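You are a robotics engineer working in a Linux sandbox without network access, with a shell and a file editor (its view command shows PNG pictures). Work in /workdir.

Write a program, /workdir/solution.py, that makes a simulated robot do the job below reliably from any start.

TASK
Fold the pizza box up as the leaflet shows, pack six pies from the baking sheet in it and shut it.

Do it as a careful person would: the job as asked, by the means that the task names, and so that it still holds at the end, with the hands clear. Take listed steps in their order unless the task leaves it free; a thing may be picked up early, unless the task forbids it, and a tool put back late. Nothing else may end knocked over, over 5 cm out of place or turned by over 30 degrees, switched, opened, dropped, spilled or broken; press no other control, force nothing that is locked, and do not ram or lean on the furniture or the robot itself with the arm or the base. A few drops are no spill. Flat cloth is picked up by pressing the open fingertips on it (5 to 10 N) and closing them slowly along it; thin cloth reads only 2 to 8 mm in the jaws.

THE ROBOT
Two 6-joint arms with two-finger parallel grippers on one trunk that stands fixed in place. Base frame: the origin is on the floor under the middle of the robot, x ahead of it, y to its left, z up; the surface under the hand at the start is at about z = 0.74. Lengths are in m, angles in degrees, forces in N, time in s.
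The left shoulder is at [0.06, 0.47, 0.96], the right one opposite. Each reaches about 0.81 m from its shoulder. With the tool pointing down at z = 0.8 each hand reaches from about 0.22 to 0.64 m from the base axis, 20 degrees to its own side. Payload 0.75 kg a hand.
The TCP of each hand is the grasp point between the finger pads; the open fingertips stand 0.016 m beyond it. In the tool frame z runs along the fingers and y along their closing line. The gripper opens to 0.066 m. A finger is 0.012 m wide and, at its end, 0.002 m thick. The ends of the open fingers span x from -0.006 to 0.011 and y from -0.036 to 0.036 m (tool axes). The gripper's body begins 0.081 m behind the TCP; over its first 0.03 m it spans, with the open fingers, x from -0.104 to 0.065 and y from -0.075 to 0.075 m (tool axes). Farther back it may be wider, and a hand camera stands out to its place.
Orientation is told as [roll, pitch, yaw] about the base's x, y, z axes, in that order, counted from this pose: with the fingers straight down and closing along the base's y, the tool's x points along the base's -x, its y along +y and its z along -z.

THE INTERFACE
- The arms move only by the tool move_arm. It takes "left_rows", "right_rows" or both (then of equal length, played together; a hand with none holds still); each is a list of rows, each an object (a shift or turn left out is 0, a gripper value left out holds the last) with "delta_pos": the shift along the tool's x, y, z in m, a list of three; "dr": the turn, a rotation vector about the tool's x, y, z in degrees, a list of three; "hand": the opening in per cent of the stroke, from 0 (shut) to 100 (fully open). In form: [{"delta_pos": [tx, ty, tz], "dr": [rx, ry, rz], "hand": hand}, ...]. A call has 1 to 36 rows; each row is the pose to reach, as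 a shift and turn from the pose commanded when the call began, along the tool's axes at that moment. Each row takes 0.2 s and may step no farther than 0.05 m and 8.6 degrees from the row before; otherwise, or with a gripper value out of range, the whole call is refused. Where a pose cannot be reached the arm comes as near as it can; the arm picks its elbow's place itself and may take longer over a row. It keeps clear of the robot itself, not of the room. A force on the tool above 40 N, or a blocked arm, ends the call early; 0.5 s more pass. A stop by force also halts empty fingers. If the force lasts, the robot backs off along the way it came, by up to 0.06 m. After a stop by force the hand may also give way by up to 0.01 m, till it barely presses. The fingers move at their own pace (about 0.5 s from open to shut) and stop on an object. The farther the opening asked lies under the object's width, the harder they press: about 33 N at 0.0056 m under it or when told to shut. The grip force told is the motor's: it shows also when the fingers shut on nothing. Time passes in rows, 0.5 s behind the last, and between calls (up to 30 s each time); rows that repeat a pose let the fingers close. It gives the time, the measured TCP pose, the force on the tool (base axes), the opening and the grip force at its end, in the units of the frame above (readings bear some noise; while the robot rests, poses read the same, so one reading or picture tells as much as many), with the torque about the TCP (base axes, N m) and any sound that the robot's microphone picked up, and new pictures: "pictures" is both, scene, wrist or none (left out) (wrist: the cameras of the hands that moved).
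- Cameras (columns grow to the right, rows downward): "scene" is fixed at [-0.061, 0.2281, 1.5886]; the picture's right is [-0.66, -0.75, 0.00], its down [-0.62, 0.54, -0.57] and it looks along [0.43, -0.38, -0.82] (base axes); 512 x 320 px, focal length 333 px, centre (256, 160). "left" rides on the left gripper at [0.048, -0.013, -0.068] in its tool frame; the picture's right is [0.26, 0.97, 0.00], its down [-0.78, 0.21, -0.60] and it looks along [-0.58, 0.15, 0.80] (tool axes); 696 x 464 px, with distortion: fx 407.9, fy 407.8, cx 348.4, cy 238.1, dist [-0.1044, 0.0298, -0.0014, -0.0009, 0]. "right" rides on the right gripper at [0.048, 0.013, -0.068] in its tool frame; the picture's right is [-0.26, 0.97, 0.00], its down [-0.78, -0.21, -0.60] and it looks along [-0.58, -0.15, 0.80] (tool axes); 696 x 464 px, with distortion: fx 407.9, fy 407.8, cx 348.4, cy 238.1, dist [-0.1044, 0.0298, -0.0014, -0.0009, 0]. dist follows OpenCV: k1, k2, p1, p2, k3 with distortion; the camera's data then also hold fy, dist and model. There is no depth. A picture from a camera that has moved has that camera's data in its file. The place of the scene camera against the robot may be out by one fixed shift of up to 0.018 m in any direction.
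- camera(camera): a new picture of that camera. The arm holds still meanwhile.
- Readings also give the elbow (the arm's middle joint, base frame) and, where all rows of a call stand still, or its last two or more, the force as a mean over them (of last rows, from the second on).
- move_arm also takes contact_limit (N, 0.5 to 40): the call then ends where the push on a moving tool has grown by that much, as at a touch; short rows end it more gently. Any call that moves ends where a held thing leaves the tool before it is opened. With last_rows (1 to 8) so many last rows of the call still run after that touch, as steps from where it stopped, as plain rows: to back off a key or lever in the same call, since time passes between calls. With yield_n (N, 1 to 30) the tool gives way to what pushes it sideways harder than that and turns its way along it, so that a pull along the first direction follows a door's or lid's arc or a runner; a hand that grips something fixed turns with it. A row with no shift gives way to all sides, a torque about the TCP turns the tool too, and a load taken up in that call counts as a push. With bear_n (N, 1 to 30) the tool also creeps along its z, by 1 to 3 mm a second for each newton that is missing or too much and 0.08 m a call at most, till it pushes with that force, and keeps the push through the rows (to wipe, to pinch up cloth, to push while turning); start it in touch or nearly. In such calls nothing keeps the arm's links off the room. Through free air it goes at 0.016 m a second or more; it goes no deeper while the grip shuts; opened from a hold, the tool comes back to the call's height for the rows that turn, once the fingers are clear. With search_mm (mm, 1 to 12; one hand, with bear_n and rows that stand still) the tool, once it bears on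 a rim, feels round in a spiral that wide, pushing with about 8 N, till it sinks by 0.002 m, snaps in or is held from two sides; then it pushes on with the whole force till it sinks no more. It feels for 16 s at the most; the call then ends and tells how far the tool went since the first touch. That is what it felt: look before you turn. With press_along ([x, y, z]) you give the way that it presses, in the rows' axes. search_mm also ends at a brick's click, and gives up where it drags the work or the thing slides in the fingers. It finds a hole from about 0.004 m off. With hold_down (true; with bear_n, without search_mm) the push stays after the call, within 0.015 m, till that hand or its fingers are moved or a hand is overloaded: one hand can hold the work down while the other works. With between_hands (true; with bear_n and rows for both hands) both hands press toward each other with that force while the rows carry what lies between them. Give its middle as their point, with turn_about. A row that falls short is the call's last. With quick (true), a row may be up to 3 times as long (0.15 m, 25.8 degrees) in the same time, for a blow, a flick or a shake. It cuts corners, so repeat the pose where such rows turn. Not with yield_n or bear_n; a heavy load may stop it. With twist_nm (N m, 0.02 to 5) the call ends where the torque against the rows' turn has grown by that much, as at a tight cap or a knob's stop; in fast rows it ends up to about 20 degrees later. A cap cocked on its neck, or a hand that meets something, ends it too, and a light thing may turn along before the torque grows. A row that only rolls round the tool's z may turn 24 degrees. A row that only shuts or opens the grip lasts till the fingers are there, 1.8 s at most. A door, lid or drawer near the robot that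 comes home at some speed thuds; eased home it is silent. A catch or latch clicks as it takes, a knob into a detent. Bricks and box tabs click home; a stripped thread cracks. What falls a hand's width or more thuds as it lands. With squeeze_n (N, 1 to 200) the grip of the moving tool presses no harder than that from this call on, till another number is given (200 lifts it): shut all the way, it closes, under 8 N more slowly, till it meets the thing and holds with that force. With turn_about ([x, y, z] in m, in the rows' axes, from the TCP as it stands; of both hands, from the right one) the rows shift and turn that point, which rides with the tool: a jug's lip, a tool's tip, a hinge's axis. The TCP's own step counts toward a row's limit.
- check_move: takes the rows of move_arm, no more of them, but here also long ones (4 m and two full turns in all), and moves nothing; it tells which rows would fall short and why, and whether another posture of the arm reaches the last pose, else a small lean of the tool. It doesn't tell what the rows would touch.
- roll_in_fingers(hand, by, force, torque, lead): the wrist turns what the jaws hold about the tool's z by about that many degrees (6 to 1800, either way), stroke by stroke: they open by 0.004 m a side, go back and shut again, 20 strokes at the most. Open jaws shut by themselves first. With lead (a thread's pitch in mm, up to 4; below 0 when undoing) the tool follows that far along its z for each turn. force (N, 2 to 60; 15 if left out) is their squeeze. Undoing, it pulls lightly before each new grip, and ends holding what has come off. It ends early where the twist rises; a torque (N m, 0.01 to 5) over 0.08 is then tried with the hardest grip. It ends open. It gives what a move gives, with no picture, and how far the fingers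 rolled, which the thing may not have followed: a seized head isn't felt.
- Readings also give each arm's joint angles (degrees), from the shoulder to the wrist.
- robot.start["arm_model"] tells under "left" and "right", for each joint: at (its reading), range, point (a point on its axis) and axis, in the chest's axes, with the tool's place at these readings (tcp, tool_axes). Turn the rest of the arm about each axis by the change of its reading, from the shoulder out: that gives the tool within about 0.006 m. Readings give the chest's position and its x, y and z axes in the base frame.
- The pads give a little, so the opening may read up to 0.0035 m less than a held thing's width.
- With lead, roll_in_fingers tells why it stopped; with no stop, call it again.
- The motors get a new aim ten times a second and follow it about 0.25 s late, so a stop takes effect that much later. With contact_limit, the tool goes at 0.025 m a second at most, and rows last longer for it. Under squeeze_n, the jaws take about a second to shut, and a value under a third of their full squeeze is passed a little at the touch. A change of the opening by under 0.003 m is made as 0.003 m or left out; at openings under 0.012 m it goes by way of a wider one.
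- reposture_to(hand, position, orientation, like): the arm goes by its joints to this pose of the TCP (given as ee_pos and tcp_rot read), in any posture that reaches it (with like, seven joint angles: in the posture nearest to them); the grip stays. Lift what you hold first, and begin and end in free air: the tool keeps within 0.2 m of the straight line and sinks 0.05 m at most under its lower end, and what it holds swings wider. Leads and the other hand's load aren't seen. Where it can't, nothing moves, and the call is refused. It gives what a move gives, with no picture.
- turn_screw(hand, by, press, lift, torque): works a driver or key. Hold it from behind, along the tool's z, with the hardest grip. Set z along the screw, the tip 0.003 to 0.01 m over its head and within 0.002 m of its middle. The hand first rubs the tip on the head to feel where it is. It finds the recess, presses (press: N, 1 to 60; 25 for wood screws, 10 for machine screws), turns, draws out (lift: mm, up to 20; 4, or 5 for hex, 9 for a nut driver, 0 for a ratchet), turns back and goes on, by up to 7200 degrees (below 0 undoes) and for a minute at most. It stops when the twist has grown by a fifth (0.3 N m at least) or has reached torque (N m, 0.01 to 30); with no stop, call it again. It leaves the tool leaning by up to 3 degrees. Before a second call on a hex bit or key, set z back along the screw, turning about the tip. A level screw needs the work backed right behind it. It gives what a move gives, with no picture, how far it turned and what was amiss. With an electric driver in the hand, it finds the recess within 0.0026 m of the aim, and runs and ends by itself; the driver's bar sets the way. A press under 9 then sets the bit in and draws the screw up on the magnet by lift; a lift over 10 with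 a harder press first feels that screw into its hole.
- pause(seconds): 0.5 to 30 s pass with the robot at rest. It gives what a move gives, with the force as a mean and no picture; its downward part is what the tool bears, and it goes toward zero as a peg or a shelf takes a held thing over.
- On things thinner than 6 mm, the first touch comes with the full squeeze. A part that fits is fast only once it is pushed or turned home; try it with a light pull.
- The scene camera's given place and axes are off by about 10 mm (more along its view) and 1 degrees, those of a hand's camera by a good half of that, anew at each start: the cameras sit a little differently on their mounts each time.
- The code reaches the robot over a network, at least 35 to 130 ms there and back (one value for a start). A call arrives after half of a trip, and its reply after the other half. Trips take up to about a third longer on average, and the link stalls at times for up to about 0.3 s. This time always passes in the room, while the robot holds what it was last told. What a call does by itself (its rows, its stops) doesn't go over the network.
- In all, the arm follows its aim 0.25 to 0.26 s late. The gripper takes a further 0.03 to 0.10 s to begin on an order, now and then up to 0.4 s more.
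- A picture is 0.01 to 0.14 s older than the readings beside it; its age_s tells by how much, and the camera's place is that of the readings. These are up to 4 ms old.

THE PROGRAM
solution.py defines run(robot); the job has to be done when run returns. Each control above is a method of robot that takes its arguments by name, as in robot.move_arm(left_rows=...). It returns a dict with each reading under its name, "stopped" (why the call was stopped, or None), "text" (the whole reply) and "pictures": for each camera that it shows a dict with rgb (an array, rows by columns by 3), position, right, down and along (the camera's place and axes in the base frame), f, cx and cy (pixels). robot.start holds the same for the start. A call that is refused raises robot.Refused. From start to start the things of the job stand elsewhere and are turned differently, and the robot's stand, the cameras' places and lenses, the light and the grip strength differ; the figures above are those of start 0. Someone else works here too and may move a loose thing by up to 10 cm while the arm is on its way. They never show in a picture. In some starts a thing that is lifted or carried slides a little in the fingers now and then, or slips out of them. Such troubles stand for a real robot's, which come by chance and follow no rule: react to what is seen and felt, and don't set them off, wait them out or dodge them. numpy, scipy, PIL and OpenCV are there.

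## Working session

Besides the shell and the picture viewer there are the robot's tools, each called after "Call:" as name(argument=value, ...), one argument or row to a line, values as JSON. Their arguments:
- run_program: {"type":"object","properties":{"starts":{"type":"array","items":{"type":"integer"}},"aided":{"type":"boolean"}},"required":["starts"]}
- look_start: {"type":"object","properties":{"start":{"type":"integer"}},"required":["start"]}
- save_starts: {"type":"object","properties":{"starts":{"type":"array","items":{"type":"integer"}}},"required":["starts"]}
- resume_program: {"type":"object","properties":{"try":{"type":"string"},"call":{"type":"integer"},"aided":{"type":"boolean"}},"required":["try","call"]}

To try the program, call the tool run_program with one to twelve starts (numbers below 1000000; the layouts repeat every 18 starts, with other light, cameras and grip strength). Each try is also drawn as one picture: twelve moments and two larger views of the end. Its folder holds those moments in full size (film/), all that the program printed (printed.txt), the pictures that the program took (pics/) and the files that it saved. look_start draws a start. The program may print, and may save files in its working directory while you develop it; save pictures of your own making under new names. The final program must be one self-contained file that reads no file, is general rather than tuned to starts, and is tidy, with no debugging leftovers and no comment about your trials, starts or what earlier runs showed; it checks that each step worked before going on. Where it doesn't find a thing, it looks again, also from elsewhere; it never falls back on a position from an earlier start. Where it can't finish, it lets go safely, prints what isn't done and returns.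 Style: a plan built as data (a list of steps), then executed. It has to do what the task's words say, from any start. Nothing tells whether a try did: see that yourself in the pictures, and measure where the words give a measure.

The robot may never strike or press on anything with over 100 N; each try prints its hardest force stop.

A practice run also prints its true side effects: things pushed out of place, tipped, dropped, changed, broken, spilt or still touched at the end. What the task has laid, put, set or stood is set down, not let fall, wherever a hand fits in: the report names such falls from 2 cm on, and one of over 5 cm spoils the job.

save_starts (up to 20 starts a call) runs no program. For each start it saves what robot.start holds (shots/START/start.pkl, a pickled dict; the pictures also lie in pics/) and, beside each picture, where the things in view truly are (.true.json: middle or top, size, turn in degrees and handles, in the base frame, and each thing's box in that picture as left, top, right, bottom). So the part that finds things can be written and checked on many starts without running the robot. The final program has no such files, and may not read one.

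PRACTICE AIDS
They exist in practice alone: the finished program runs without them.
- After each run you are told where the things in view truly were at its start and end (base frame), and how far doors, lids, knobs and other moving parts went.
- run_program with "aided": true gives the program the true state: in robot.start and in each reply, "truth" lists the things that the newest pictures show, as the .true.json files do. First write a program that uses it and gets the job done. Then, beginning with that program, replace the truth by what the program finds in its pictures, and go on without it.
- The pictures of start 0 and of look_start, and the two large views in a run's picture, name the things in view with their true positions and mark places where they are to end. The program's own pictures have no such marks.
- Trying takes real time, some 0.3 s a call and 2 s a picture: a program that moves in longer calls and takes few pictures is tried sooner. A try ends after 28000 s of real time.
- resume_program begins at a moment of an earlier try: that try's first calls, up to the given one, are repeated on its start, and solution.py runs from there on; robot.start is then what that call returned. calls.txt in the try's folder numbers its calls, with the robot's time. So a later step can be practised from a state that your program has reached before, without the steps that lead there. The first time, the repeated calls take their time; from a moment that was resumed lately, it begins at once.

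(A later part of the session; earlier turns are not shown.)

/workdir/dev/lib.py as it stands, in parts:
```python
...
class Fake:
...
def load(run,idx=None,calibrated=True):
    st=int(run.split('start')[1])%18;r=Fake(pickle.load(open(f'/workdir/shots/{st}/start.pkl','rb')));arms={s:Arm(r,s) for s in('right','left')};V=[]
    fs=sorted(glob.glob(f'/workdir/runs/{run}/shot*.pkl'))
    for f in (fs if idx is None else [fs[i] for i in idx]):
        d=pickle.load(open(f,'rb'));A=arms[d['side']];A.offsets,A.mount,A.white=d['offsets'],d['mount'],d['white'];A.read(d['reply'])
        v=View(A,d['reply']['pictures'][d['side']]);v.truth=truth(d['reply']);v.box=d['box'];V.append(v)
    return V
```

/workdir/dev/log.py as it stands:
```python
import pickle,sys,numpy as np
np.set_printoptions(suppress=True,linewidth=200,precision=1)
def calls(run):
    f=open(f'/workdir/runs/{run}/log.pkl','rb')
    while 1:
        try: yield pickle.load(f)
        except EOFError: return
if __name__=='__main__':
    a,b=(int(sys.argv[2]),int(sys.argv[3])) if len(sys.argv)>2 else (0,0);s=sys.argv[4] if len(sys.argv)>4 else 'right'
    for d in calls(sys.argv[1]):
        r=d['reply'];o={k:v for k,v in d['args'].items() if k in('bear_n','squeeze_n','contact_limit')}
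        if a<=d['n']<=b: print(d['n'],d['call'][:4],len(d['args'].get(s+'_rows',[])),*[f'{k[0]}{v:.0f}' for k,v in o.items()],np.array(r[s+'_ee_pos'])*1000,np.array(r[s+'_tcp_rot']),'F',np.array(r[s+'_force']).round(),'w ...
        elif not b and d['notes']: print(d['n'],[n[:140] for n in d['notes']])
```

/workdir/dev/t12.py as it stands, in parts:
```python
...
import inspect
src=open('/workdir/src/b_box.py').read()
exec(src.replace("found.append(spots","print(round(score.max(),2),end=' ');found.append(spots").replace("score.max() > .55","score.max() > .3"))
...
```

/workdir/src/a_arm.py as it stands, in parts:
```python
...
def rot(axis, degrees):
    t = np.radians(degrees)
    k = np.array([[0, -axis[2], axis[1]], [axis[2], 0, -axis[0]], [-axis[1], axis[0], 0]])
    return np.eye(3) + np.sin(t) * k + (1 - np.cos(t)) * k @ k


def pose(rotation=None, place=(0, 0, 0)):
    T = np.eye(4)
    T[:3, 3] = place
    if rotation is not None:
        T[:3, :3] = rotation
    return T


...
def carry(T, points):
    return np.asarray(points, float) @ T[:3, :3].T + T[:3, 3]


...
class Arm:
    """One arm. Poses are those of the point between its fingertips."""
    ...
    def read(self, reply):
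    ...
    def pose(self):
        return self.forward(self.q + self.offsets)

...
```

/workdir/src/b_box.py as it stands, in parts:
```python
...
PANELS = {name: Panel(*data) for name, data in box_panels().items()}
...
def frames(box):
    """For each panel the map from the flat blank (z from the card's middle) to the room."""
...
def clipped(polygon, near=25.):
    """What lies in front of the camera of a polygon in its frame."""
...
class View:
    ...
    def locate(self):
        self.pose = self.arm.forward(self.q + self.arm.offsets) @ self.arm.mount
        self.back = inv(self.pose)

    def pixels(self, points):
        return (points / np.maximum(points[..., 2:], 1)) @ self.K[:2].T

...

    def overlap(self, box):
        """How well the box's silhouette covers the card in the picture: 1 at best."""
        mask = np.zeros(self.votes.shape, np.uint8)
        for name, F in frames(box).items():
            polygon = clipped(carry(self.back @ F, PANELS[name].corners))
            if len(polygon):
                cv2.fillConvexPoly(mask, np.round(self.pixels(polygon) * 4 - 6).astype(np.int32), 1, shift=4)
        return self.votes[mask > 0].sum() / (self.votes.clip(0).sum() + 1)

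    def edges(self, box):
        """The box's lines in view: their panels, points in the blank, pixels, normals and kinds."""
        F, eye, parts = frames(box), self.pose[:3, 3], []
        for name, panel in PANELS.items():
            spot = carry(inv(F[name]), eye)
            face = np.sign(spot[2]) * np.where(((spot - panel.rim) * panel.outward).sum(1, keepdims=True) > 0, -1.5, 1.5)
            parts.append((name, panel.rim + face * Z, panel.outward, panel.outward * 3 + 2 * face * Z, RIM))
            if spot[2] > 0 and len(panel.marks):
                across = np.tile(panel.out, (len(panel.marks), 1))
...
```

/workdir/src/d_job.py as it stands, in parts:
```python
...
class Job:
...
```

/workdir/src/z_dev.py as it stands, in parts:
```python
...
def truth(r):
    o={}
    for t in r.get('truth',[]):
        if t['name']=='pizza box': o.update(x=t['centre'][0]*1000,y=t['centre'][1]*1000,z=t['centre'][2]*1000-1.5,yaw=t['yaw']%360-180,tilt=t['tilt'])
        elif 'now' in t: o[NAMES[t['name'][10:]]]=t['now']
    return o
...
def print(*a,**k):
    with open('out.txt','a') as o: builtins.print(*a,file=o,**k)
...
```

Call:
run_program(
  starts=[2,5,14,11],
  aided=true,
)

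```text
start 2: the program ran to its end; ended at 477 s after 253 calls; force stops 1, the hardest at 48 N; side effects: none; picture: runs/074_start2/film.png
truly, at the start (base frame, m): pizza box middle [0.45, -0.35, 0.741], turned 167.0 degrees; pie middle [0.624, 0.153, 0.755], turned -25.0 degrees; pizza box inside top [0.449, -0.352, 0.743], turned 167.0 degrees; pie middle [0.46, 0.178, 0.755], turned -99.0 degrees; pie middle [0.447, 0.096, 0.755], turned 12.0 degrees; pie middle [0.542, 0.165, 0.755], turned -62.0 degrees; pie middle [0.611, 0.071, 0.755], turned 86.0 degrees; pie middle [0.529, 0.083, 0.755], turned 49.0 degrees; pizza box right front ear middle [0.356, -0.192, 0.741], turned to -0.0 degrees (shut 90.0, open 0.0); pizza box front wall middle [0.48, -0.221, 0.741], turned to -0.0 degrees (shut 90.0, open 0.0); pizza box right side middle [0.326, -0.321, 0.741], turned to 0.0 degrees (shut 90.0, open 0.0); pizza box wall top middle [0.486, -0.193, 0.741], turned to -0.0 degrees (shut 90.0, open 0.0); pizza box inner wall middle [0.493, -0.166, 0.741], turned to 0.0 degrees (shut 90.0, open 0.0); pizza box left front ear middle [0.604, -0.25, 0.741], turned to -0.0 degrees (shut 90.0, open 0.0); pizza box right back ear middle [0.296, -0.45, 0.741], turned to 0.0 degrees (shut 90.0, open 0.0); pizza box left side middle [0.574, -0.379, 0.741], turned to 0.0 degrees (shut 90.0, open 0.0)
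truly, at the end (base frame, m): pizza box middle [0.427, -0.34, 0.741], turned 167.0 degrees; pie middle [0.624, 0.153, 0.755], turned -25.0 degrees; pizza box inside top [0.427, -0.342, 0.743], turned 167.0 degrees; pie middle [0.46, 0.178, 0.755], turned -99.0 degrees; pie middle [0.447, 0.096, 0.755], turned 12.0 degrees; pie middle [0.542, 0.165, 0.755], turned -62.0 degrees; pie middle [0.611, 0.071, 0.755], turned 86.0 degrees; pie middle [0.529, 0.083, 0.755], turned 49.0 degrees; pizza box right front ear middle [0.354, -0.188, 0.767], turned to -0.3 degrees (shut 90.0, open 0.0); pizza box right side middle [0.325, -0.317, 0.767], turned to 82.9 degrees (shut 90.0, open 0.0); pizza box front wall middle [0.456, -0.211, 0.742], turned to 0.0 degrees (shut 90.0, open 0.0); pizza box wall top middle [0.463, -0.183, 0.742], turned to -0.0 degrees (shut 90.0, open 0.0); pizza box inner wall middle [0.469, -0.155, 0.742], turned to -0.0 degrees (shut 90.0, open 0.0); pizza box right back ear middle [0.296, -0.445, 0.767], turned to -0.3 degrees (shut 90.0, open 0.0); baking sheet middle [0.535, 0.124, 0.744], turned -99.0 degrees; pizza box left front ear middle [0.559, -0.234, 0.767], turned to -0.5 degrees (shut 90.0, open 0.0)
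truly, parts that move: pizza box right front ear turns from 90 (shut) to 0 (open) degrees: -0 at the start, -6.9 to -0 on the way, -0.3 at the end; pizza box front wall turns from 90 (shut) to 0 (open) degrees: -0 at the start, -0 to 0.2 on the way, 0 at the end; pizza box right side turns from 90 (shut) to 0 (open) degrees: 0 at the start, 0 to 139.2 on the way, 82.9 at the end; pizza box wall top turns from 90 (shut) to 0 (open) degrees: -0 at the start, -0 to -0 on the way, -0 at the end; pizza box inner wall turns from 90 (shut) to 0 (open) degrees: 0 at the start, 0 to 0 on the way, -0 at the end; pizza box left front ear turns from 90 (shut) to 0 (open) degrees: -0 at the start, -5.9 to -0 on the way, -0.5 at the end; pizza box right back ear turns from 90 (shut) to 0 (open) degrees: 0 at the start, -7.2 to 0.1 on the way, -0.3 at the end; pizza box left side turns from 90 (shut) to 0 (open) degrees: 0 at the start, 0 to 137.4 on the way, 81.5 at the end
TROUBLE the box is not where it was 253

start 5: the program ran to its end; ended at 120 s after 73 calls; force stops 0; side effects: none; picture: runs/074_start5/film.png
truly, at the start (base frame, m): pizza box middle [0.393, -0.109, 0.741], turned -163.0 degrees; pie middle [0.472, 0.185, 0.755], turned 154.0 degrees; pizza box inside top [0.393, -0.111, 0.743], turned -163.0 degrees; pie middle [0.486, 0.267, 0.755], turned -95.0 degrees; pie middle [0.636, 0.157, 0.755], turned 80.0 degrees; pie middle [0.65, 0.239, 0.755], turned -169.0 degrees; pie middle [0.554, 0.171, 0.755], turned 117.0 degrees; pie middle [0.568, 0.253, 0.755], turned -132.0 degrees; pizza box right front ear middle [0.232, -0.021, 0.741], turned to -0.0 degrees (shut 90.0, open 0.0); pizza box right side middle [0.272, -0.147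, 0.741], turned to 0.0 degrees (shut 90.0, open 0.0); pizza box front wall middle [0.353, 0.017, 0.741], turned to -0.0 degrees (shut 90.0, open 0.0); pizza box wall top middle [0.344, 0.045, 0.741], turned to -0.0 degrees (shut 90.0, open 0.0); pizza box inner wall middle [0.336, 0.072, 0.741], turned to 0.0 degrees (shut 90.0, open 0.0); baking sheet middle [0.561, 0.212, 0.744], turned 80.0 degrees; pizza box left front ear middle [0.474, 0.055, 0.741], turned to -0.0 degrees (shut 90.0, open 0.0); pizza box right back ear middle [0.311, -0.273, 0.741], turned to 0.0 degrees (shut 90.0, open 0.0)
truly, at the end (base frame, m): pizza box middle [0.401, -0.101, 0.742], turned -162.0 degrees; pie middle [0.472, 0.185, 0.755], turned 154.0 degrees; pizza box inside top [0.402, -0.102, 0.743], turned -162.0 degrees; pie middle [0.486, 0.267, 0.755], turned -95.0 degrees; pie middle [0.636, 0.157, 0.755], turned 80.0 degrees; pie middle [0.65, 0.239, 0.755], turned -169.0 degrees; pie middle [0.554, 0.171, 0.755], turned 117.0 degrees; pie middle [0.568, 0.253, 0.755], turned -132.0 degrees; pizza box left side middle [0.522, -0.062, 0.742], turned to 1.3 degrees (shut 90.0, open 0.0); pizza box left back ear middle [0.562, -0.188, 0.743], turned to 1.1 degrees (shut 90.0, open 0.0); pizza box back wall middle [0.441, -0.227, 0.742], turned to 0.0 degrees (shut 90.0, open 0.0); pizza box left front ear middle [0.482, 0.064, 0.742], turned to 0.0 degrees (shut 90.0, open 0.0); pizza box left lid wing middle [0.593, -0.315, 0.742], turned to 0.0 degrees (shut 90.0, open 0.0); box leaflet middle [0.768, -0.194, 0.873], turned -89.0 degrees; pizza box front wall middle [0.361, 0.025, 0.742], turned to 0.0 degrees (shut 90.0, open 0.0); pizza box lid middle [0.48, -0.348, 0.742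], turned to -0.0 degrees (shut 90.0, open 0.0)
truly, parts that move: pizza box right front ear turns from 90 (shut) to 0 (open) degrees: -0 at the start, -0 to -0 on the way, -0 at the end; pizza box right side turns from 90 (shut) to 0 (open) degrees: 0 at the start, 0 to 0 on the way, 0 at the end; pizza box front wall turns from 90 (shut) to 0 (open) degrees: -0 at the start, -0 to -0 on the way, 0 at the end; pizza box wall top turns from 90 (shut) to 0 (open) degrees: -0 at the start, -0 to -0 on the way, -0 at the end; pizza box inner wall turns from 90 (shut) to 0 (open) degrees: 0 at the start, 0 to 0 on the way, 0 at the end; pizza box left front ear turns from 90 (shut) to 0 (open) degrees: -0 at the start, -0 to -0 on the way, 0 at the end; pizza box right back ear turns from 90 (shut) to 0 (open) degrees: 0 at the start, 0 to 0 on the way, 0 at the end; pizza box right lid wing turns from 90 (shut) to 0 (open) degrees: 0 at the start, 0 to 0 on the way, 0 at the end
TROUBLE a pose is out of reach 73

start 14: the program ran to its end; ended at 277 s after 150 calls; force stops 2, the hardest at 53 N; side effects: none; picture: runs/074_start14/film.png
truly, at the start (base frame, m): pizza box middle [0.3, -0.251, 0.741], turned -161.0 degrees; pie middle [0.45, 0.109, 0.755], turned 154.0 degrees; pizza box inside top [0.3, -0.252, 0.743], turned -161.0 degrees; pie middle [0.338, 0.231, 0.755], turned -132.0 degrees; pie middle [0.389, 0.053, 0.755], turned 43.0 degrees; pie middle [0.333, 0.114, 0.755], turned 80.0 degrees; pie middle [0.394, 0.17, 0.755], turned -169.0 degrees; pie middle [0.276, 0.175, 0.755], turned 117.0 degrees; pizza box left front ear middle [0.376, -0.083, 0.741], turned to -0.0 degrees (shut 90.0, open 0.0); pizza box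 left side middle [0.42, -0.208, 0.741], turned to 0.0 degrees (shut 90.0, open 0.0); pizza box front wall middle [0.256, -0.126, 0.741], turned to -0.0 degrees (shut 90.0, open 0.0); pizza box wall top middle [0.246, -0.098, 0.741], turned to -0.0 degrees (shut 90.0, open 0.0); pizza box inner wall middle [0.237, -0.072, 0.741], turned to 0.0 degrees (shut 90.0, open 0.0); pizza box left back ear middle [0.463, -0.333, 0.741], turned to 0.0 degrees (shut 90.0, open 0.0); baking sheet middle [0.363, 0.142, 0.744], turned 43.0 degrees; box leaflet middle [0.651, -0.27, 0.873], turned -72.0 degrees
truly, at the end (base frame, m): pizza box middle [0.29, -0.254, 0.741], turned -161.0 degrees; pie middle [0.45, 0.109, 0.755], turned 154.0 degrees; pizza box inside top [0.291, -0.255, 0.743], turned -161.0 degrees; pie middle [0.338, 0.231, 0.755], turned -132.0 degrees; pie middle [0.389, 0.053, 0.755], turned 43.0 degrees; pie middle [0.333, 0.114, 0.755], turned 80.0 degrees; pie middle [0.394, 0.17, 0.755], turned -169.0 degrees; pie middle [0.276, 0.175, 0.755], turned 117.0 degrees; pizza box left side middle [0.387, -0.22, 0.767], turned to 87.4 degrees (shut 90.0, open 0.0); pizza box left front ear middle [0.349, -0.093, 0.767], turned to -13.2 degrees (shut 90.0, open 0.0); baking sheet middle [0.363, 0.142, 0.744], turned 43.0 degrees; pizza box front wall middle [0.246, -0.129, 0.742], turned to 0.1 degrees (shut 90.0, open 0.0); pizza box wall top middle [0.236, -0.102, 0.742], turned to -0.0 degrees (shut 90.0, open 0.0); pizza box inner wall middle [0.227, -0.075, 0.742], turned to -0.0 degrees (shut 90.0, open 0.0); pizza box right side middle [0.17, -0.296, 0.742], turned to 0.0 degrees (shut 90.0, open 0.0); pizza box left back ear middle [0.436, -0.341,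 0.767], turned to -13.2 degrees (shut 90.0, open 0.0)
truly, parts that move: pizza box left front ear turns from 90 (shut) to 0 (open) degrees: -0 at the start, -27.9 to -0 on the way, -13.2 at the end; pizza box left side turns from 90 (shut) to 0 (open) degrees: 0 at the start, 0 to 146.7 on the way, 87.4 at the end; pizza box front wall turns from 90 (shut) to 0 (open) degrees: -0 at the start, -0 to 0.1 on the way, 0.1 at the end; pizza box wall top turns from 90 (shut) to 0 (open) degrees: -0 at the start, -0 to -0 on the way, -0 at the end; pizza box inner wall turns from 90 (shut) to 0 (open) degrees: 0 at the start, 0 to 0 on the way, -0 at the end; pizza box left back ear turns from 90 (shut) to 0 (open) degrees: 0 at the start, -27.9 to 0 on the way, -13.2 at the end; pizza box back wall turns from 90 (shut) to 0 (open) degrees: -0 at the start, -0 to 0.1 on the way, 0 at the end; pizza box right back ear turns from 90 (shut) to 0 (open) degrees: 0 at the start, 0 to 0 on the way, 0 at the end
TROUBLE the box is not where it was 150

start 11: the program ran to its end; ended at 548 s after 306 calls; force stops 0; side effects: none; picture: runs/074_start11/film.png
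truly, at the start (base frame, m): pizza box middle [0.385, -0.356, 0.741], turned 153.0 degrees; pie middle [0.459, 0.07, 0.755], turned -113.0 degrees; pizza box inside top [0.384, -0.357, 0.743], turned 153.0 degrees; pie middle [0.542, 0.083, 0.755], turned -150.0 degrees; pie middle [0.377, 0.057, 0.755], turned -76.0 degrees; pie middle [0.39, -0.025, 0.755], turned 173.0 degrees; pie middle [0.472, -0.012, 0.755], turned 136.0 degrees; pie middle [0.554, 0.001, 0.755], turned 99.0 degrees; pizza box front wall middle [0.444, -0.238, 0.741], turned to -0.0 degrees (shut 90.0, open 0.0); pizza box wall top middle [0.458, -0.212, 0.741], turned to -0.0 degrees (shut 90.0, open 0.0); pizza box inner wall middle [0.47, -0.187, 0.741], turned to 0.0 degrees (shut 90.0, open 0.0); pizza box right front ear middle [0.331, -0.18, 0.741], turned to 0.0 degrees (shut 90.0, open 0.0); pizza box right side middle [0.271, -0.298, 0.741], turned to 0.0 degrees (shut 90.0, open 0.0); pizza box left front ear middle [0.558, -0.295, 0.741], turned to -0.0 degrees (shut 90.0, open 0.0); baking sheet middle [0.466, 0.029, 0.744], turned 99.0 degrees; pizza box left side middle [0.498, -0.413, 0.741], turned to 0.0 degrees (shut 90.0, open 0.0)
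truly, at the end (base frame, m): pizza box middle [0.408, -0.278, 0.742], turned -177.0 degrees; pie middle [0.46, 0.075, 0.755], turned -115.0 degrees; pizza box inside top [0.408, -0.279, 0.743], turned -177.0 degrees; pie middle [0.542, 0.085, 0.755], turned -152.0 degrees; pie middle [0.377, 0.065, 0.755], turned -78.0 degrees; pie middle [0.387, -0.018, 0.755], turned 171.0 degrees; pie middle [0.47, -0.008, 0.755], turned 134.0 degrees; pie middle [0.552, 0.002, 0.755], turned 97.0 degrees; pizza box left side middle [0.513, -0.273, 0.767], turned to 79.8 degrees (shut 90.0, open 0.0); pizza box left back ear middle [0.52, -0.404, 0.766], turned to -1.2 degrees (shut 90.0, open 0.0); pizza box back wall middle [0.414, -0.41, 0.742], turned to 0.0 degrees (shut 90.0, open 0.0); pizza box left front ear middle [0.508, -0.14, 0.767], turned to -1.1 degrees (shut 90.0, open 0.0); box leaflet middle [0.76, -0.38, 0.873], turned -79.0 degrees; pizza box left lid wing middle [0.537, -0.535, 0.742], turned to 0.2 degrees (shut 90.0, open 0.0); pizza box front wall middle [0.401, -0.146, 0.742], turned to 0.2 degrees (shut 90.0, open 0.0); pizza box right side middle [0.302, -0.283, 0.767], turned to 80.3 degrees (shut 90.0, open 0.0)
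truly, parts that move: pizza box front wall turns from 90 (shut) to 0 (open) degrees: -0 at the start, -0 to 0.3 on the way, 0.2 at the end; pizza box wall top turns from 90 (shut) to 0 (open) degrees: -0 at the start, -0 to -0 on the way, -0 at the end; pizza box inner wall turns from 90 (shut) to 0 (open) degrees: 0 at the start, 0 to 0 on the way, 0 at the end; pizza box right front ear turns from 90 (shut) to 0 (open) degrees: 0 at the start, -5.9 to 0 on the way, -0.7 at the end; pizza box right side turns from 90 (shut) to 0 (open) degrees: 0 at the start, 0 to 137 on the way, 80.3 at the end; pizza box left front ear turns from 90 (shut) to 0 (open) degrees: -0 at the start, -3.4 to -0 on the way, -1.1 at the end; pizza box left side turns from 90 (shut) to 0 (open) degrees: 0 at the start, 0 to 136.6 on the way, 79.8 at the end; pizza box right back ear turns from 90 (shut) to 0 (open) degrees: 0 at the start, -6 to 0 on the way, -0.7 at the end
```

```bash
cd /workdir/runs; for s in 2 5 14 11; do echo "#### $s"; grep "^==\|TROUBLE" 074_start$s/out.txt | tr '\n' ';'; echo; done; cut -c1-125 074_start5/out.txt; cut -c1-125 074_start14/out.txt
```

```text
#### 2
== survey @ 0 15:20;== raise_flap far side 153 @ 29 15:21;== free_near_side @ 120 15:24;== raise_flap near side 153 @ 120 15:24;== move_box 407 -271 3 @ 229 15:28;TROUBLE the box is not where it was;== end @ 253;
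#### 5
== survey @ 0 15:20;== raise_flap far side 153 @ 29 15:21;TROUBLE a pose is out of reach;== end @ 73;
#### 14
== survey @ 0 15:20;== raise_flap far side 153 @ 29 15:21;== free_near_side @ 126 15:24;TROUBLE the box is not where it was;== end @ 150;
#### 11
== survey @ 0 15:20;== raise_flap far side 153 @ 29 15:21;== free_near_side @ 144 15:25;== raise_flap near side 153 @ 144 15:25;== move_box 407 -271 3 @ 296 15:30;== end @ 306;
== survey @ 0 15:20
calibration [1.5 2.1 1.9 2.7 1.1 0.8 0.9 1.  1.7 2.1 2.5 1.5 1.2] [   1.6   -0.1    0.5   -3.2   -2.7   -1.5    0.1   -0.3   
== raise_flap far side 153 @ 29 15:21
 look13 sh0.74 ov0.94 at 396,-106,18 err[3.1 3.1 1.8 1. ] far side=0/0.0
   close in -13,4.8 out 51,3.7 l-1 F18,9,20 w65 g6 d3,3,-1 a-0.1 
   roll in -7,3.5 out 36,4.7 l2 F12,6,28 w44 g0 d1,2,-1 a0.0 
   free in -7,98.5 out 59,99.3 l1 F1,2,-4 w66 g0 d-2,2,-1 a0.0 
 look14 sh0.72 ov0.94 at 397,-101,18 err[2.7 3.4 1.5 0.7] far side=0/0.0
   close in -8,3.6 out 54,2.3 l-1 F10,6,21 w62 g6 d-2,-3,-1 a0.3 
   # 63 right hand out of reach, approached as far as the arm can: row 1 (row 
   roll in -7,4.0 out 34,15.2 l15 F3,0,26 w43 g0 d1,-3,-1 a1.3 
   free in -5,98.1 out 59,113.7 l14 F1,1,-3 w66 g0 d4,-0,0 a1.3 
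TROUBLE a pose is out of reach
== end @ 73
== survey @ 0 15:20
calibration [1.5 0.4 1.2 1.4 1.2 1.7 1.  0.9 1.3 1.7 1.8 0.7 2.2] [   0.5    0.1   -0.2   -0.2   -0.6   -1.8    0.1   -0.2   
== raise_flap far side 153 @ 29 15:21
 look13 sh0.77 ov0.85 at 301,-249,20 err[1.1 2.  1.2 0.9] far side=0/0.0
   close in -6,2.5 out 52,0.6 l-2 F8,2,22 w58 g7 d-1,-2,-1 a0.2 
   roll in -6,3.1 out 37,18.7 l20 F-2,-1,29 w46 g0 d-1,-1,-1 a4.3 
   free in -6,107.1 out 58,122.4 l13 F2,2,-5 w66 g0 d3,0,-1 a4.3 
 look14 sh0.84 ov0.86 at 305,-247,20 err[0.6 1.8 1.4 0.9] far side=2/4.3
   close in -11,2.7 out 51,0.1 l-2 F10,4,25 w63 g4 d-2,-1,-1 a4.1 
   roll in -5,4.2 out 30,42.6 l48 F4,-2,32 w52 g6 d-8,-2,-1 a60.3 
   # 78 stopped in row 2 (right hand): the force on the tool passed its limit 
   free in -10,105.2 out 53,119.1 l12 F1,0,-4 w65 g0 d-9,-4,-1 a33.0 
 look15 sh0.81 ov0.85 at 296,-251,20 err[-0.4  0.4  0.4  0.6] far side=30/33.0
   close in -12,2.9 out 36,1.7 l-1 F8,3,24 w48 g4 d-1,-0,-1 a43.4 
   roll in -12,3.7 out 11,30.9 l49 F-0,-2,30 w36 g0 d-1,-0,-1 a103.4 
   free in -17,106.5 out 46,121.9 l14 F2,1,-4 w65 g0 d2,1,-1 a60.3 
 look16 sh0.87 ov0.84 at 301,-248,20 err[2.6 2.3 0.3 1.1] far side=63/60.3
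   press in -34,2.8 out 31,4.7 l2 F4,1,19 w65 g0 d-4,-2,-1 a60.3 
   lean in -33,3.8 out -1,32.1 l41 F-4,-3,32 w43 g0 d-4,-2,-1 a110.2 
   over in -32,3.9 out -10,23.0 l41 F3,-0,25 w29 g0 d-5,-3,-1 a124.3 
   over in -30,5.3 out -16,17.6 l41 F7,1,20 w19 g8 d-5,-3,-1 a138.9 
   over in -29,5.1 out -15,17.2 l42 F9,2,20 w18 g9 d-6,-3,-1 a140.5 
   over in -28,5.2 out -16,16.2 l42 F7,1,26 w16 g9 d-6,-3,-1 a143.6 
   # 122 stopped in row 3 (right hand): the force on the tool passed its limit 
   back in -27,2.8 out 18,9.8 l9 F-5,-3,24 w46 g0 d-11,-6,-1 a87.4 
== free_near_side @ 126 15:24
 look17 sh0.73 ov0.74 at 287,-253,19 err[-3.3  1.4  0.7 -0.1] far side=95/87.4
 look19 sh0.81 ov0.94 at 289,-254,20 err[-0.7  0.5  0.9  1.3] far side=85/87.4
 look20 sh0.69 ov0.78 at 293,-251,21 err[3.3 2.5 0.5 1.6] far side=89/87.4
 look22 sh0.81 ov0.94 at 289,-254,20 err[-0.6  0.3  1.   1.3] far side=85/87.4
 look23 sh0.70 ov0.78 at 293,-252,20 err[2.6 2.3 0.7 1.3] far side=89/87.4
 look25 sh0.81 ov0.94 at 289,-253,20 err[-1.   0.7  1.   1.3] far side=85/87.4
 look26 sh0.68 ov0.78 at 293,-252,20 err[2.9 2.4 0.5 1.5] far side=90/87.4
 look28 sh0.81 ov0.94 at 290,-253,20 err[-0.4  0.5  0.8  1.3] far side=85/87.4
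TROUBLE the box is not where it was
== end @ 150
```

```bash
cd /workdir/runs; for s in 2 11; do echo "#### $s"; grep -v "free in\|calib\|lean in\|press in" 074_start$s/out.txt | cut -c1-92 | sed 's/ *right hand.*//;s/stopped in row/stop/' | head -58; done
```

```text
#### 2
== survey @ 0 15:20
== raise_flap far side 153 @ 29 15:21
 look13 sh0.73 ov0.85 at 448,-353,-14 err[-2.3 -3.1  0.4 -0.6] far side=0/0.0
   close in -14,1.1 out 48,-1.4 l-2 F10,-1,25 w62 g7 d1,3,1 a0.0 
   roll in -11,2.2 out 24,25.4 l33 F-1,-1,18 w42 g0 d1,3,1 a16.7 
 look14 sh0.81 ov0.87 at 453,-349,-14 err[-1.5 -1.1 -2.7 -0.5] far side=17/16.7
   close in -16,1.1 out 45,0.3 l-1 F12,-1,22 w61 g6 d2,1,0 a16.8 
   # 73 stop 3 (
   roll in -3,2.9 out 42,34.1 l35 F-1,-0,5 w55 g0 d-4,4,-1 a24.2  the force on the tool pass
 look15 sh0.78 ov0.84 at 441,-347,-15 err[-2.8 -2.1 -1.4 -0.2] far side=24/24.2
   close in -17,1.3 out 43,0.4 l-1 F12,0,22 w60 g7 d2,2,0 a24.2 
   roll in -4,2.6 out 23,34.6 l50 F-2,-4,27 w42 g6 d-3,5,0 a77.6 
 look16 sh0.74 ov0.84 at 435,-346,-14 err[ 0.3 -2.9 -1.3 -0. ] far side=49/44.2
   over in -26,2.7 out -11,15.6 l41 F-2,-5,21 w20 g1 d-0,3,0 a127.0 
   over in -25,2.6 out -14,12.7 l41 F2,-4,18 w15 g5 d-0,3,0 a134.4 
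   over in -24,3.0 out -14,12.4 l42 F5,-4,18 w14 g6 d-0,3,0 a135.1 
   over in -24,3.1 out -14,12.0 l42 F5,-4,20 w13 g7 d-0,3,0 a136.2 
   back in -23,1.6 out 14,7.3 l9 F2,-3,23 w37 g0 d-5,5,0 a81.7 
== free_near_side @ 120 15:24
== raise_flap near side 153 @ 120 15:24
 look17 sh0.58 ov0.99 at 425,-342,-15 err[-2.1 -1.  -1.5 -0.5] near side=-1/0.0
   close in -10,2.0 out 52,0.1 l-2 F-2,1,23 w62 g4 d2,1,1 a0.1 
   roll in -10,2.4 out 31,13.4 l15 F-0,-0,24 w43 g0 d-2,2,2 a0.0 
 look18 sh0.60 ov0.99 at 420,-342,-14 err[-1.8 -1.8 -1.6 -0.8] near side=0/0.0
   close in -12,2.2 out 52,0.1 l-2 F-4,-1,25 w64 g3 d3,2,1 a0.1 
   roll in -11,2.3 out 32,11.0 l11 F2,1,20 w44 g0 d-1,3,1 a1.1 
 look19 sh0.57 ov0.99 at 416,-341,-13 err[-2.1 -1.9 -1.4  0. ] near side=-2/1.1
   close in -11,2.2 out 52,-0.1 l-2 F-4,-1,23 w63 g6 d2,2,-0 a1.1 
   roll in 2,3.3 out 34,39.4 l49 F-7,2,26 w48 g8 d3,1,-0 a52.0 
 look20 sh0.57 ov0.99 at 417,-341,-13 err[-3.  -1.3 -1.4 -0.2] near side=31/27.5
   close in -10,2.1 out 46,1.7 l-0 F-6,-3,24 w55 g6 d3,1,0 a27.6 
   roll in 0,3.4 out 25,33.7 l51 F-4,1,24 w39 g5 d3,1,0 a84.4 
 look21 sh0.64 ov0.99 at 418,-342,-13 err[-2.2 -1.7 -0.1 -0.4] near side=49/48.4
   over in -22,3.1 out -8,15.6 l42 F-5,-0,22 w19 g0 d2,2,0 a127.4 
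   over in -19,3.6 out -10,12.6 l42 F-7,-1,21 w13 g8 d2,2,0 a135.7 
   over in -19,4.0 out -10,12.2 l43 F-11,-2,20 w12 g8 d2,2,0 a137.5 
   over in -19,3.7 out -10,11.9 l43 F-11,-1,20 w12 g9 d2,2,0 a138.4 
   back in -18,2.0 out 17,7.1 l8 F-8,-1,23 w36 g0 d8,2,0 a82.9 
== move_box 407 -271 3 @ 229 15:28
 look22 sh0.62 ov0.81 at 434,-344,-13 err[ 6.5 -4.5  0.4 -0.2] far side=100/81.5
 look24 sh0.80 ov0.98 at 425,-344,-13 err[-2.4 -4.   1.2 -0.2] far side=82/None
 look25 sh0.74 ov0.79 at 425,-343,-13 err[-1.9 -2.8  0.4 -0.2] far side=82/81.5
 look27 sh0.81 ov0.98 at 425,-344,-13 err[-2.  -3.6  0.8 -0.2] far side=82/None
 look28 sh0.75 ov0.77 at 425,-343,-13 err[-1.9 -2.7  0.5 -0.3] far side=82/81.5
 look30 sh0.80 ov0.99 at 425,-344,-13 err[-2.  -3.7  0.8 -0.2] far side=82/None
 look31 sh0.75 ov0.76 at 425,-343,-13 err[-2.  -2.9  0.4 -0.3] far side=82/81.5
 look33 sh0.79 ov0.98 at 425,-344,-13 err[-2.  -3.7  1.2 -0.1] far side=82/None
TROUBLE the box is not where it was
== end @ 253
#### 11
== survey @ 0 15:20
== raise_flap far side 153 @ 29 15:21
 look13 sh0.77 ov0.93 at 385,-355,-27 err[0.5 1.1 1.2 0.2] far side=0/0.0
   close in -12,1.2 out 51,-0.9 l-2 F11,-1,21 w63 g6 d-1,-1,-0 a0.2 
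   roll in -12,0.9 out 33,9.3 l11 F-3,1,32 w45 g0 d-1,-1,-0 a0.1 
 look14 sh0.76 ov0.93 at 387,-356,-27 err[1.3 0.2 1.4 0.3] far side=0/0.1
   close in -14,1.1 out 51,-1.6 l-2 F11,-1,24 w64 g7 d-1,-0,-0 a0.0 
   roll in -14,1.6 out 26,21.3 l26 F-7,1,26 w44 g0 d-1,-0,-0 a9.4 
 look15 sh0.82 ov0.93 at 391,-354,-27 err[ 2.1  2.  -1.7  0.3] far side=8/9.4
   close in -14,0.9 out 50,0.1 l-1 F10,-1,25 w63 g4 d-2,-2,-0 a9.2 
   roll in -0,2.4 out 30,39.2 l51 F2,-4,31 w48 g8 d-7,1,-0 a59.7 
 look16 sh0.73 ov0.92 at 383,-354,-26 err[ 2.7  0.3 -0.   0.3] far side=40/32.5
   close in -13,1.2 out 34,0.2 l-1 F9,-1,23 w47 g3 d-3,-0,-0 a43.3 
   roll in -13,2.1 out 10,24.3 l44 F-5,-3,27 w32 g0 d-2,-0,-0 a102.9 
 look17 sh0.89 ov0.92 at 382,-354,-25 err[ 2.3 -0.2  0.4  0.7] far side=63/59.9
   over in -35,2.4 out -13,21.1 l41 F4,-3,18 w28 g0 d-2,0,-1 a126.8 
   # 131 stop 4 (
   over in -29,2.6 out -14,15.4 l42 F-0,-2,19 w19 g5 d-3,1,-1 a136.4 
   # 134 stop 2 (
   over in -24,3.1 out -12,13.8 l42 F2,-1,18 w16 g7 d-4,1,-1 a136.2 
   # 137 stop 2 (
   over in -21,3.4 out -12,12.3 l42 F2,-1,15 w13 g8 d-4,1,-1 a136.6 
   back in -19,1.4 out 29,9.0 l9 F-1,-1,27 w48 g0 d-6,1,-1 a79.8 
== free_near_side @ 144 15:25
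== raise_flap near side 153 @ 144 15:25
 look18 sh0.54 ov0.96 at 375,-351,-26 err[ 1.3  2.1 -0.5 -0. ] near side=-3/0.1
   close in -12,1.1 out 50,-1.0 l-2 F-2,1,25 w62 g7 d-1,-2,0 a0.0 
   roll in -10,1.4 out 33,13.1 l15 F-3,-2,26 w45 g0 d-1,-1,0 a0.1 
 look19 sh0.54 ov0.96 at 374,-351,-26 err[ 1.3  2.4 -0.2  0.1] near side=-1/0.1
   close in -11,1.1 out 50,-1.1 l-2 F-2,2,31 w62 g6 d-1,-2,-0 a0.2 
   roll in -11,1.6 out 31,12.8 l15 F-2,-2,26 w43 g0 d-3,-1,-0 a0.1 
 look20 sh0.54 ov0.96 at 372,-350,-25 err[ 0.8  1.6 -0.4  0.6] near side=-1/0.1
   close in -10,1.1 out 51,-0.9 l-2 F-2,1,22 w61 g5 d-1,-2,-1 a0.5 
   roll in -10,1.5 out 31,16.4 l20 F-4,-3,31 w44 g0 d-3,-2,0 a0.9 
 look21 sh0.54 ov0.96 at 370,-350,-25 err[ 1.7  1.8 -0.3 -0.1] near side=2/0.9
   close in -13,1.3 out 50,-0.7 l-2 F-4,-0,22 w62 g7 d-2,-2,0 a0.9 
   roll in -10,1.5 out 31,16.3 l20 F-5,-4,30 w43 g0 d-3,-2,0 a2.9 
 look22 sh0.54 ov0.96 at 368,-350,-25 err[ 0.6  1.8 -0.1 -0.1] near side=-0/2.9
   close in -11,1.2 out 51,-0.9 l-2 F-4,-0,26 w62 g6 d-1,-2,0 a3.3 
   roll in 0,2.5 out 32,38.3 l49 F-4,4,25 w48 g8 d-1,-2,0 a53.5 
 look23 sh0.58 ov0.96 at 369,-351,-25 err[0.6 0.6 0.4 0.4] near side=30/28.5
   close in -12,1.1 out 40,0.9 l-0 F-2,1,25 w52 g7 d-1,-1,-0 a34.0 
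   roll in -11,2.0 out 13,30.4 l50 F1,1,26 w37 g0 d-1,-2,-0 a100.2 
 look24 sh0.62 ov0.96 at 365,-350,-25 err[-1.1  2.6  1.1 -0.1] near side=61/58.2
   over in -30,2.0 out -10,20.3 l42 F-9,-1,21 w27 g0 d1,-3,0 a123.7 
   over in -27,2.3 out -14,14.0 l43 F-8,-1,22 w17 g6 d1,-3,0 a137.0 
   # 289 stop 2 (
   over in -22,2.3 out -11,11.5 l43 F0,1,19 w14 g7 d1,-3,0 a137.0 
   back in -21,1.2 out 24,7.9 l8 F-8,-0,23 w46 g0 d1,-3,0 a80.6 
== move_box 407 -271 3 @ 296 15:30
 look25 sh0.77 ov0.91 at 368,-353,-25 err[1.5 0.3 1.8 0.1] far side=81/79.5
 look26 sh0.74 ov0.85 at 408,-277,3 err[ 0.3  0.6  0.7 -0.3] far side=81/79.8
== end @ 306
```

```bash
cd /workdir/dev; cat > pr.py <<'E'
# per-call trace of pries: flap angle / hand lean / opening / grip / vertical and inward force
from lib import *
from log import calls
run,name=sys.argv[1:3];a,b=map(int,sys.argv[3:5]);A=Arm(Fake(pickle.load(open(f'/workdir/shots/{int(run.split("start")[1])%18}/start.pkl','rb'))),'right')
A.offsets=pickle.load(open(sorted(glob.glob(f'/workdir/runs/{run}/state*.pkl'))[0],'rb'))['right']['offsets'];on=0
for d in calls(run):
    if not a<=d['n']<=b: continue
    o=d['args'];r=d['reply']
    if o.get('bear_n',0)>20 and o.get('squeeze_n',200)<100:
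        A.read(r);t=truth(r);out=rot(Z,t.get('yaw',0))@PANELS[name].out if 'yaw' in t else out;lean=np.degrees(np.arcsin(A.pose[:3,2]@out))
        if not on: print('\n@',d['n'],end=' ')
        print(f"{t.get(name,-99):.0f}/l{lean:.0f}/w{A.width:.1f}/g{A.grip:.0f}/z{A.force[2]:.0f}/i{A.force@out:.0f}",end=' ');on=1
    else: on=0
print()
E
python3 pr.py 074_start11 'near side' 144 260; python3 pr.py 074_start11 'far side' 29 95; python3 pr.py 074_start2 'near side' 120 190
```

```text
@ 153 0/l-2/w61.6/g7/z25/i2 -0/l-3/w60.8/g2/z28/i1 3/l-0/w60.8/g9/z28/i3 7/l3/w60.8/g12/z21/i3 10/l5/w60.4/g12/z30/i5 13/l8/w60.0/g11/z28/i4 0/l11/w52.4/g0/z27/i1 0/l15/w44.8/g0/z26/i2 
@ 173 0/l-2/w61.6/g6/z31/i3 -0/l-3/w61.6/g6/z24/i1 3/l-0/w61.6/g6/z22/i2 7/l3/w61.2/g12/z26/i4 10/l6/w60.8/g13/z30/i5 13/l8/w60.8/g12/z28/i4 0/l11/w51.6/g0/z27/i3 0/l15/w43.2/g0/z26/i1 
@ 193 0/l-2/w61.2/g5/z22/i2 -0/l-3/w61.2/g5/z31/i2 3/l-0/w60.8/g9/z18/i3 6/l2/w60.8/g16/z29/i4 10/l5/w60.4/g15/z28/i5 14/l8/w60.4/g14/z28/i5 16/l11/w60.0/g14/z26/i4 1/l15/w46.0/g0/z22/i1 1/l20/w43.6/g0/z31/i2 
@ 214 1/l-2/w62.4/g7/z22/i3 0/l-3/w61.2/g1/z35/i3 3/l-0/w60.4/g7/z15/i4 6/l3/w60.0/g15/z26/i4 10/l6/w60.0/g14/z30/i6 14/l9/w60.0/g14/z28/i5 17/l11/w59.6/g13/z28/i6 3/l15/w46.0/g0/z21/i2 3/l20/w43.2/g0/z30/i3 
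@ 235 3/l-2/w61.6/g6/z26/i3 2/l-3/w61.6/g5/z32/i3 5/l-0/w61.6/g6/z16/i-0 8/l2/w61.2/g15/z31/i4 12/l5/w60.8/g15/z27/i4 16/l8/w60.8/g14/z30/i5 19/l11/w60.4/g14/z27/i5 24/l15/w60.0/g12/z30/i5 30/l20/w59.6/g10/z29/i5 37/l26/w58.4/g10/z29/i5 44/l33/w54.8/g7/z29/i6 46/l41/w48.4/g6/z25/i9 53/l48/w47.6/g8/z24/i8 

@ 39 0/l-2/w62.8/g6/z21/i10 -0/l-2/w62.8/g3/z26/i3 2/l-0/w62.8/g9/z33/i7 6/l3/w62.4/g12/z23/i9 10/l5/w62.4/g12/z28/i7 14/l8/w62.0/g12/z25/i8 0/l11/w45.2/g0/z32/i-3 
@ 58 0/l-2/w64.4/g7/z24/i10 -0/l-3/w64.4/g4/z23/i3 3/l-0/w64.4/g9/z34/i8 7/l3/w64.0/g12/z22/i11 10/l6/w64.0/g11/z27/i9 14/l9/w63.6/g12/z26/i10 18/l11/w63.2/g12/z25/i8 23/l16/w62.8/g12/z27/i8 29/l20/w62.4/g11/z24/i7 9/l26/w44.4/g0/z26/i-6 
@ 80 9/l-1/w63.2/g4/z25/i9 13/l2/w62.8/g9/z26/i11 16/l5/w62.4/g15/z27/i9 20/l8/w62.4/g14/z24/i10 24/l11/w61.6/g13/z25/i9 28/l14/w61.6/g12/z26/i9 33/l18/w60.8/g12/z28/i7 39/l23/w60.0/g11/z24/i6 42/l29/w52.4/g5/z15/i5 46/l37/w48.0/g9/z33/i-4 52/l43/w47.6/g8/z24/i6 59/l51/w47.6/g8/z29/i4 

@ 130 0/l-2/w62.0/g4/z23/i2 -0/l-3/w62.0/g5/z31/i-1 3/l-0/w61.6/g8/z16/i1 6/l3/w61.6/g12/z29/i5 10/l6/w61.2/g12/z29/i4 14/l8/w60.8/g12/z28/i4 16/l11/w60.8/g11/z30/i4 0/l15/w42.9/g0/z24/i0 
@ 150 0/l-2/w63.6/g3/z25/i3 -0/l-3/w63.6/g4/z28/i2 3/l-0/w63.2/g8/z18/i3 6/l2/w62.8/g13/z29/i7 10/l6/w62.8/g12/z28/i7 14/l8/w62.4/g11/z27/i5 1/l11/w44.1/g0/z20/i-1 
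@ 169 1/l-2/w62.8/g6/z23/i4 0/l-3/w62.8/g5/z31/i2 3/l-0/w62.8/g9/z18/i3 7/l2/w62.4/g13/z28/i6 11/l5/w62.0/g12/z28/i6 14/l8/w62.0/g12/z28/i6 18/l11/w61.6/g13/z28/i5 23/l15/w61.2/g12/z27/i7 29/l20/w60.8/g13/z28/i5 36/l26/w60.1/g11/z26/i5 39/l34/w49.9/g9/z25/i9 44/l40/w48.0/g9/z25/i8 52/l48/w48.0/g9/z26/i8 
```

```bash
cd /workdir; python3 - <<'E'
p='src/b_box.py';s=open(p).read()
a=s.index("    def overlap(self, box):");b=s.index("    def edges(self, box):")
s=s[:a]+'''    def covered(self, box):
        """The votes for card (1) and against it (-1) under the box's silhouette."""
        mask = np.zeros(self.votes.shape, np.uint8)
        for name, F in frames(box).items():
            polygon = clipped(carry(self.back @ F, PANELS[name].corners))
            if len(polygon):
                cv2.fillConvexPoly(mask, np.round(self.pixels(polygon) * 4 - 6).astype(np.int32), 1, shift=4)
        return self.votes[mask > 0]

    def overlap(self, box):
        """How well the box's silhouette covers the card in the picture: 1 at best."""
        return self.covered(box).sum() / (self.votes.clip(0).sum() + 1)

    def filled(self, box):
        """How wholly card fills the box's silhouette: 1 at best."""
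        votes = self.covered(box)
        return votes.sum() / (abs(votes).sum() + 50)

'''+s[b:]
open(p,'w').write(s)
E
cd dev; cat > t13.py <<'E'
from lib import *
rng=np.random.default_rng(int(sys.argv[1]));good=[];bad=[]
J=Job(Fake(pickle.load(open('../shots/0/start.pkl','rb'))))
for run,idx in [[('074_start2',[13,15,17,21,25]),('074_start14',[13,16,20])],[('074_start11',[16,20,25]),('069_start0',[0,1,2,3]),('073_start0',[0,23])]][int(sys.argv[1])]:
    for v in load(run,idx):
        J.box=v.box;J.table=v.box['z'];sh,ref=J.locate([v],{});good.append((sh,v.filled(ref),v.overlap(ref)))
        for _ in range(2):
            a,r=rng.uniform(0,6.3),rng.uniform(30,100);J.box=dict(v.box,x=v.box['x']+r*np.cos(a),y=v.box['y']+r*np.sin(a),yaw=v.box['yaw']+rng.uniform(-15,15))
            sh,b=J.locate([v],{})
            if np.hypot(b['x']-ref['x'],b['y']-ref['y'])>8: bad.append((sh,v.filled(b),v.overlap(b),np.hypot(b['x']-ref['x'],b['y']-ref['y'])/100))
print('good',*[(np.array(g)*100).round() for g in good]);print('bad',*[(np.array(g)*100).round() for g in bad])
E
time (python3 t13.py 0 & python3 t13.py 1; wait)
```

```text
good [71. 98. 86.] [77. 98. 84.] [58. 99. 99.] [64. 99. 99.] [74. 96. 79.] [76. 98. 86.] [88. 99. 84.] [74. 95. 77.]
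bad [40. 99. 82. 37.] [36. 88. 79. 60.] [50. 88. 79. 47.] [47. 98. 78. 30.] [40. 98. 77. 19.]
good [79. 98. 92.] [53. 98. 96.] [77. 97. 91.] [75. 98. 99.] [77. 98. 94.] [88. 98. 93.] [89. 98. 92.] [85. 93. 97.] [38. 99. 98.]
bad [46. 95. 91. 24.] [67. 96. 91. 10.] [66. 96. 91. 10.] [43. 98. 89. 17.] [42. 96. 97. 37.]
real	0m55.948s
user	1m19.716s
sys	0m0.391s
```

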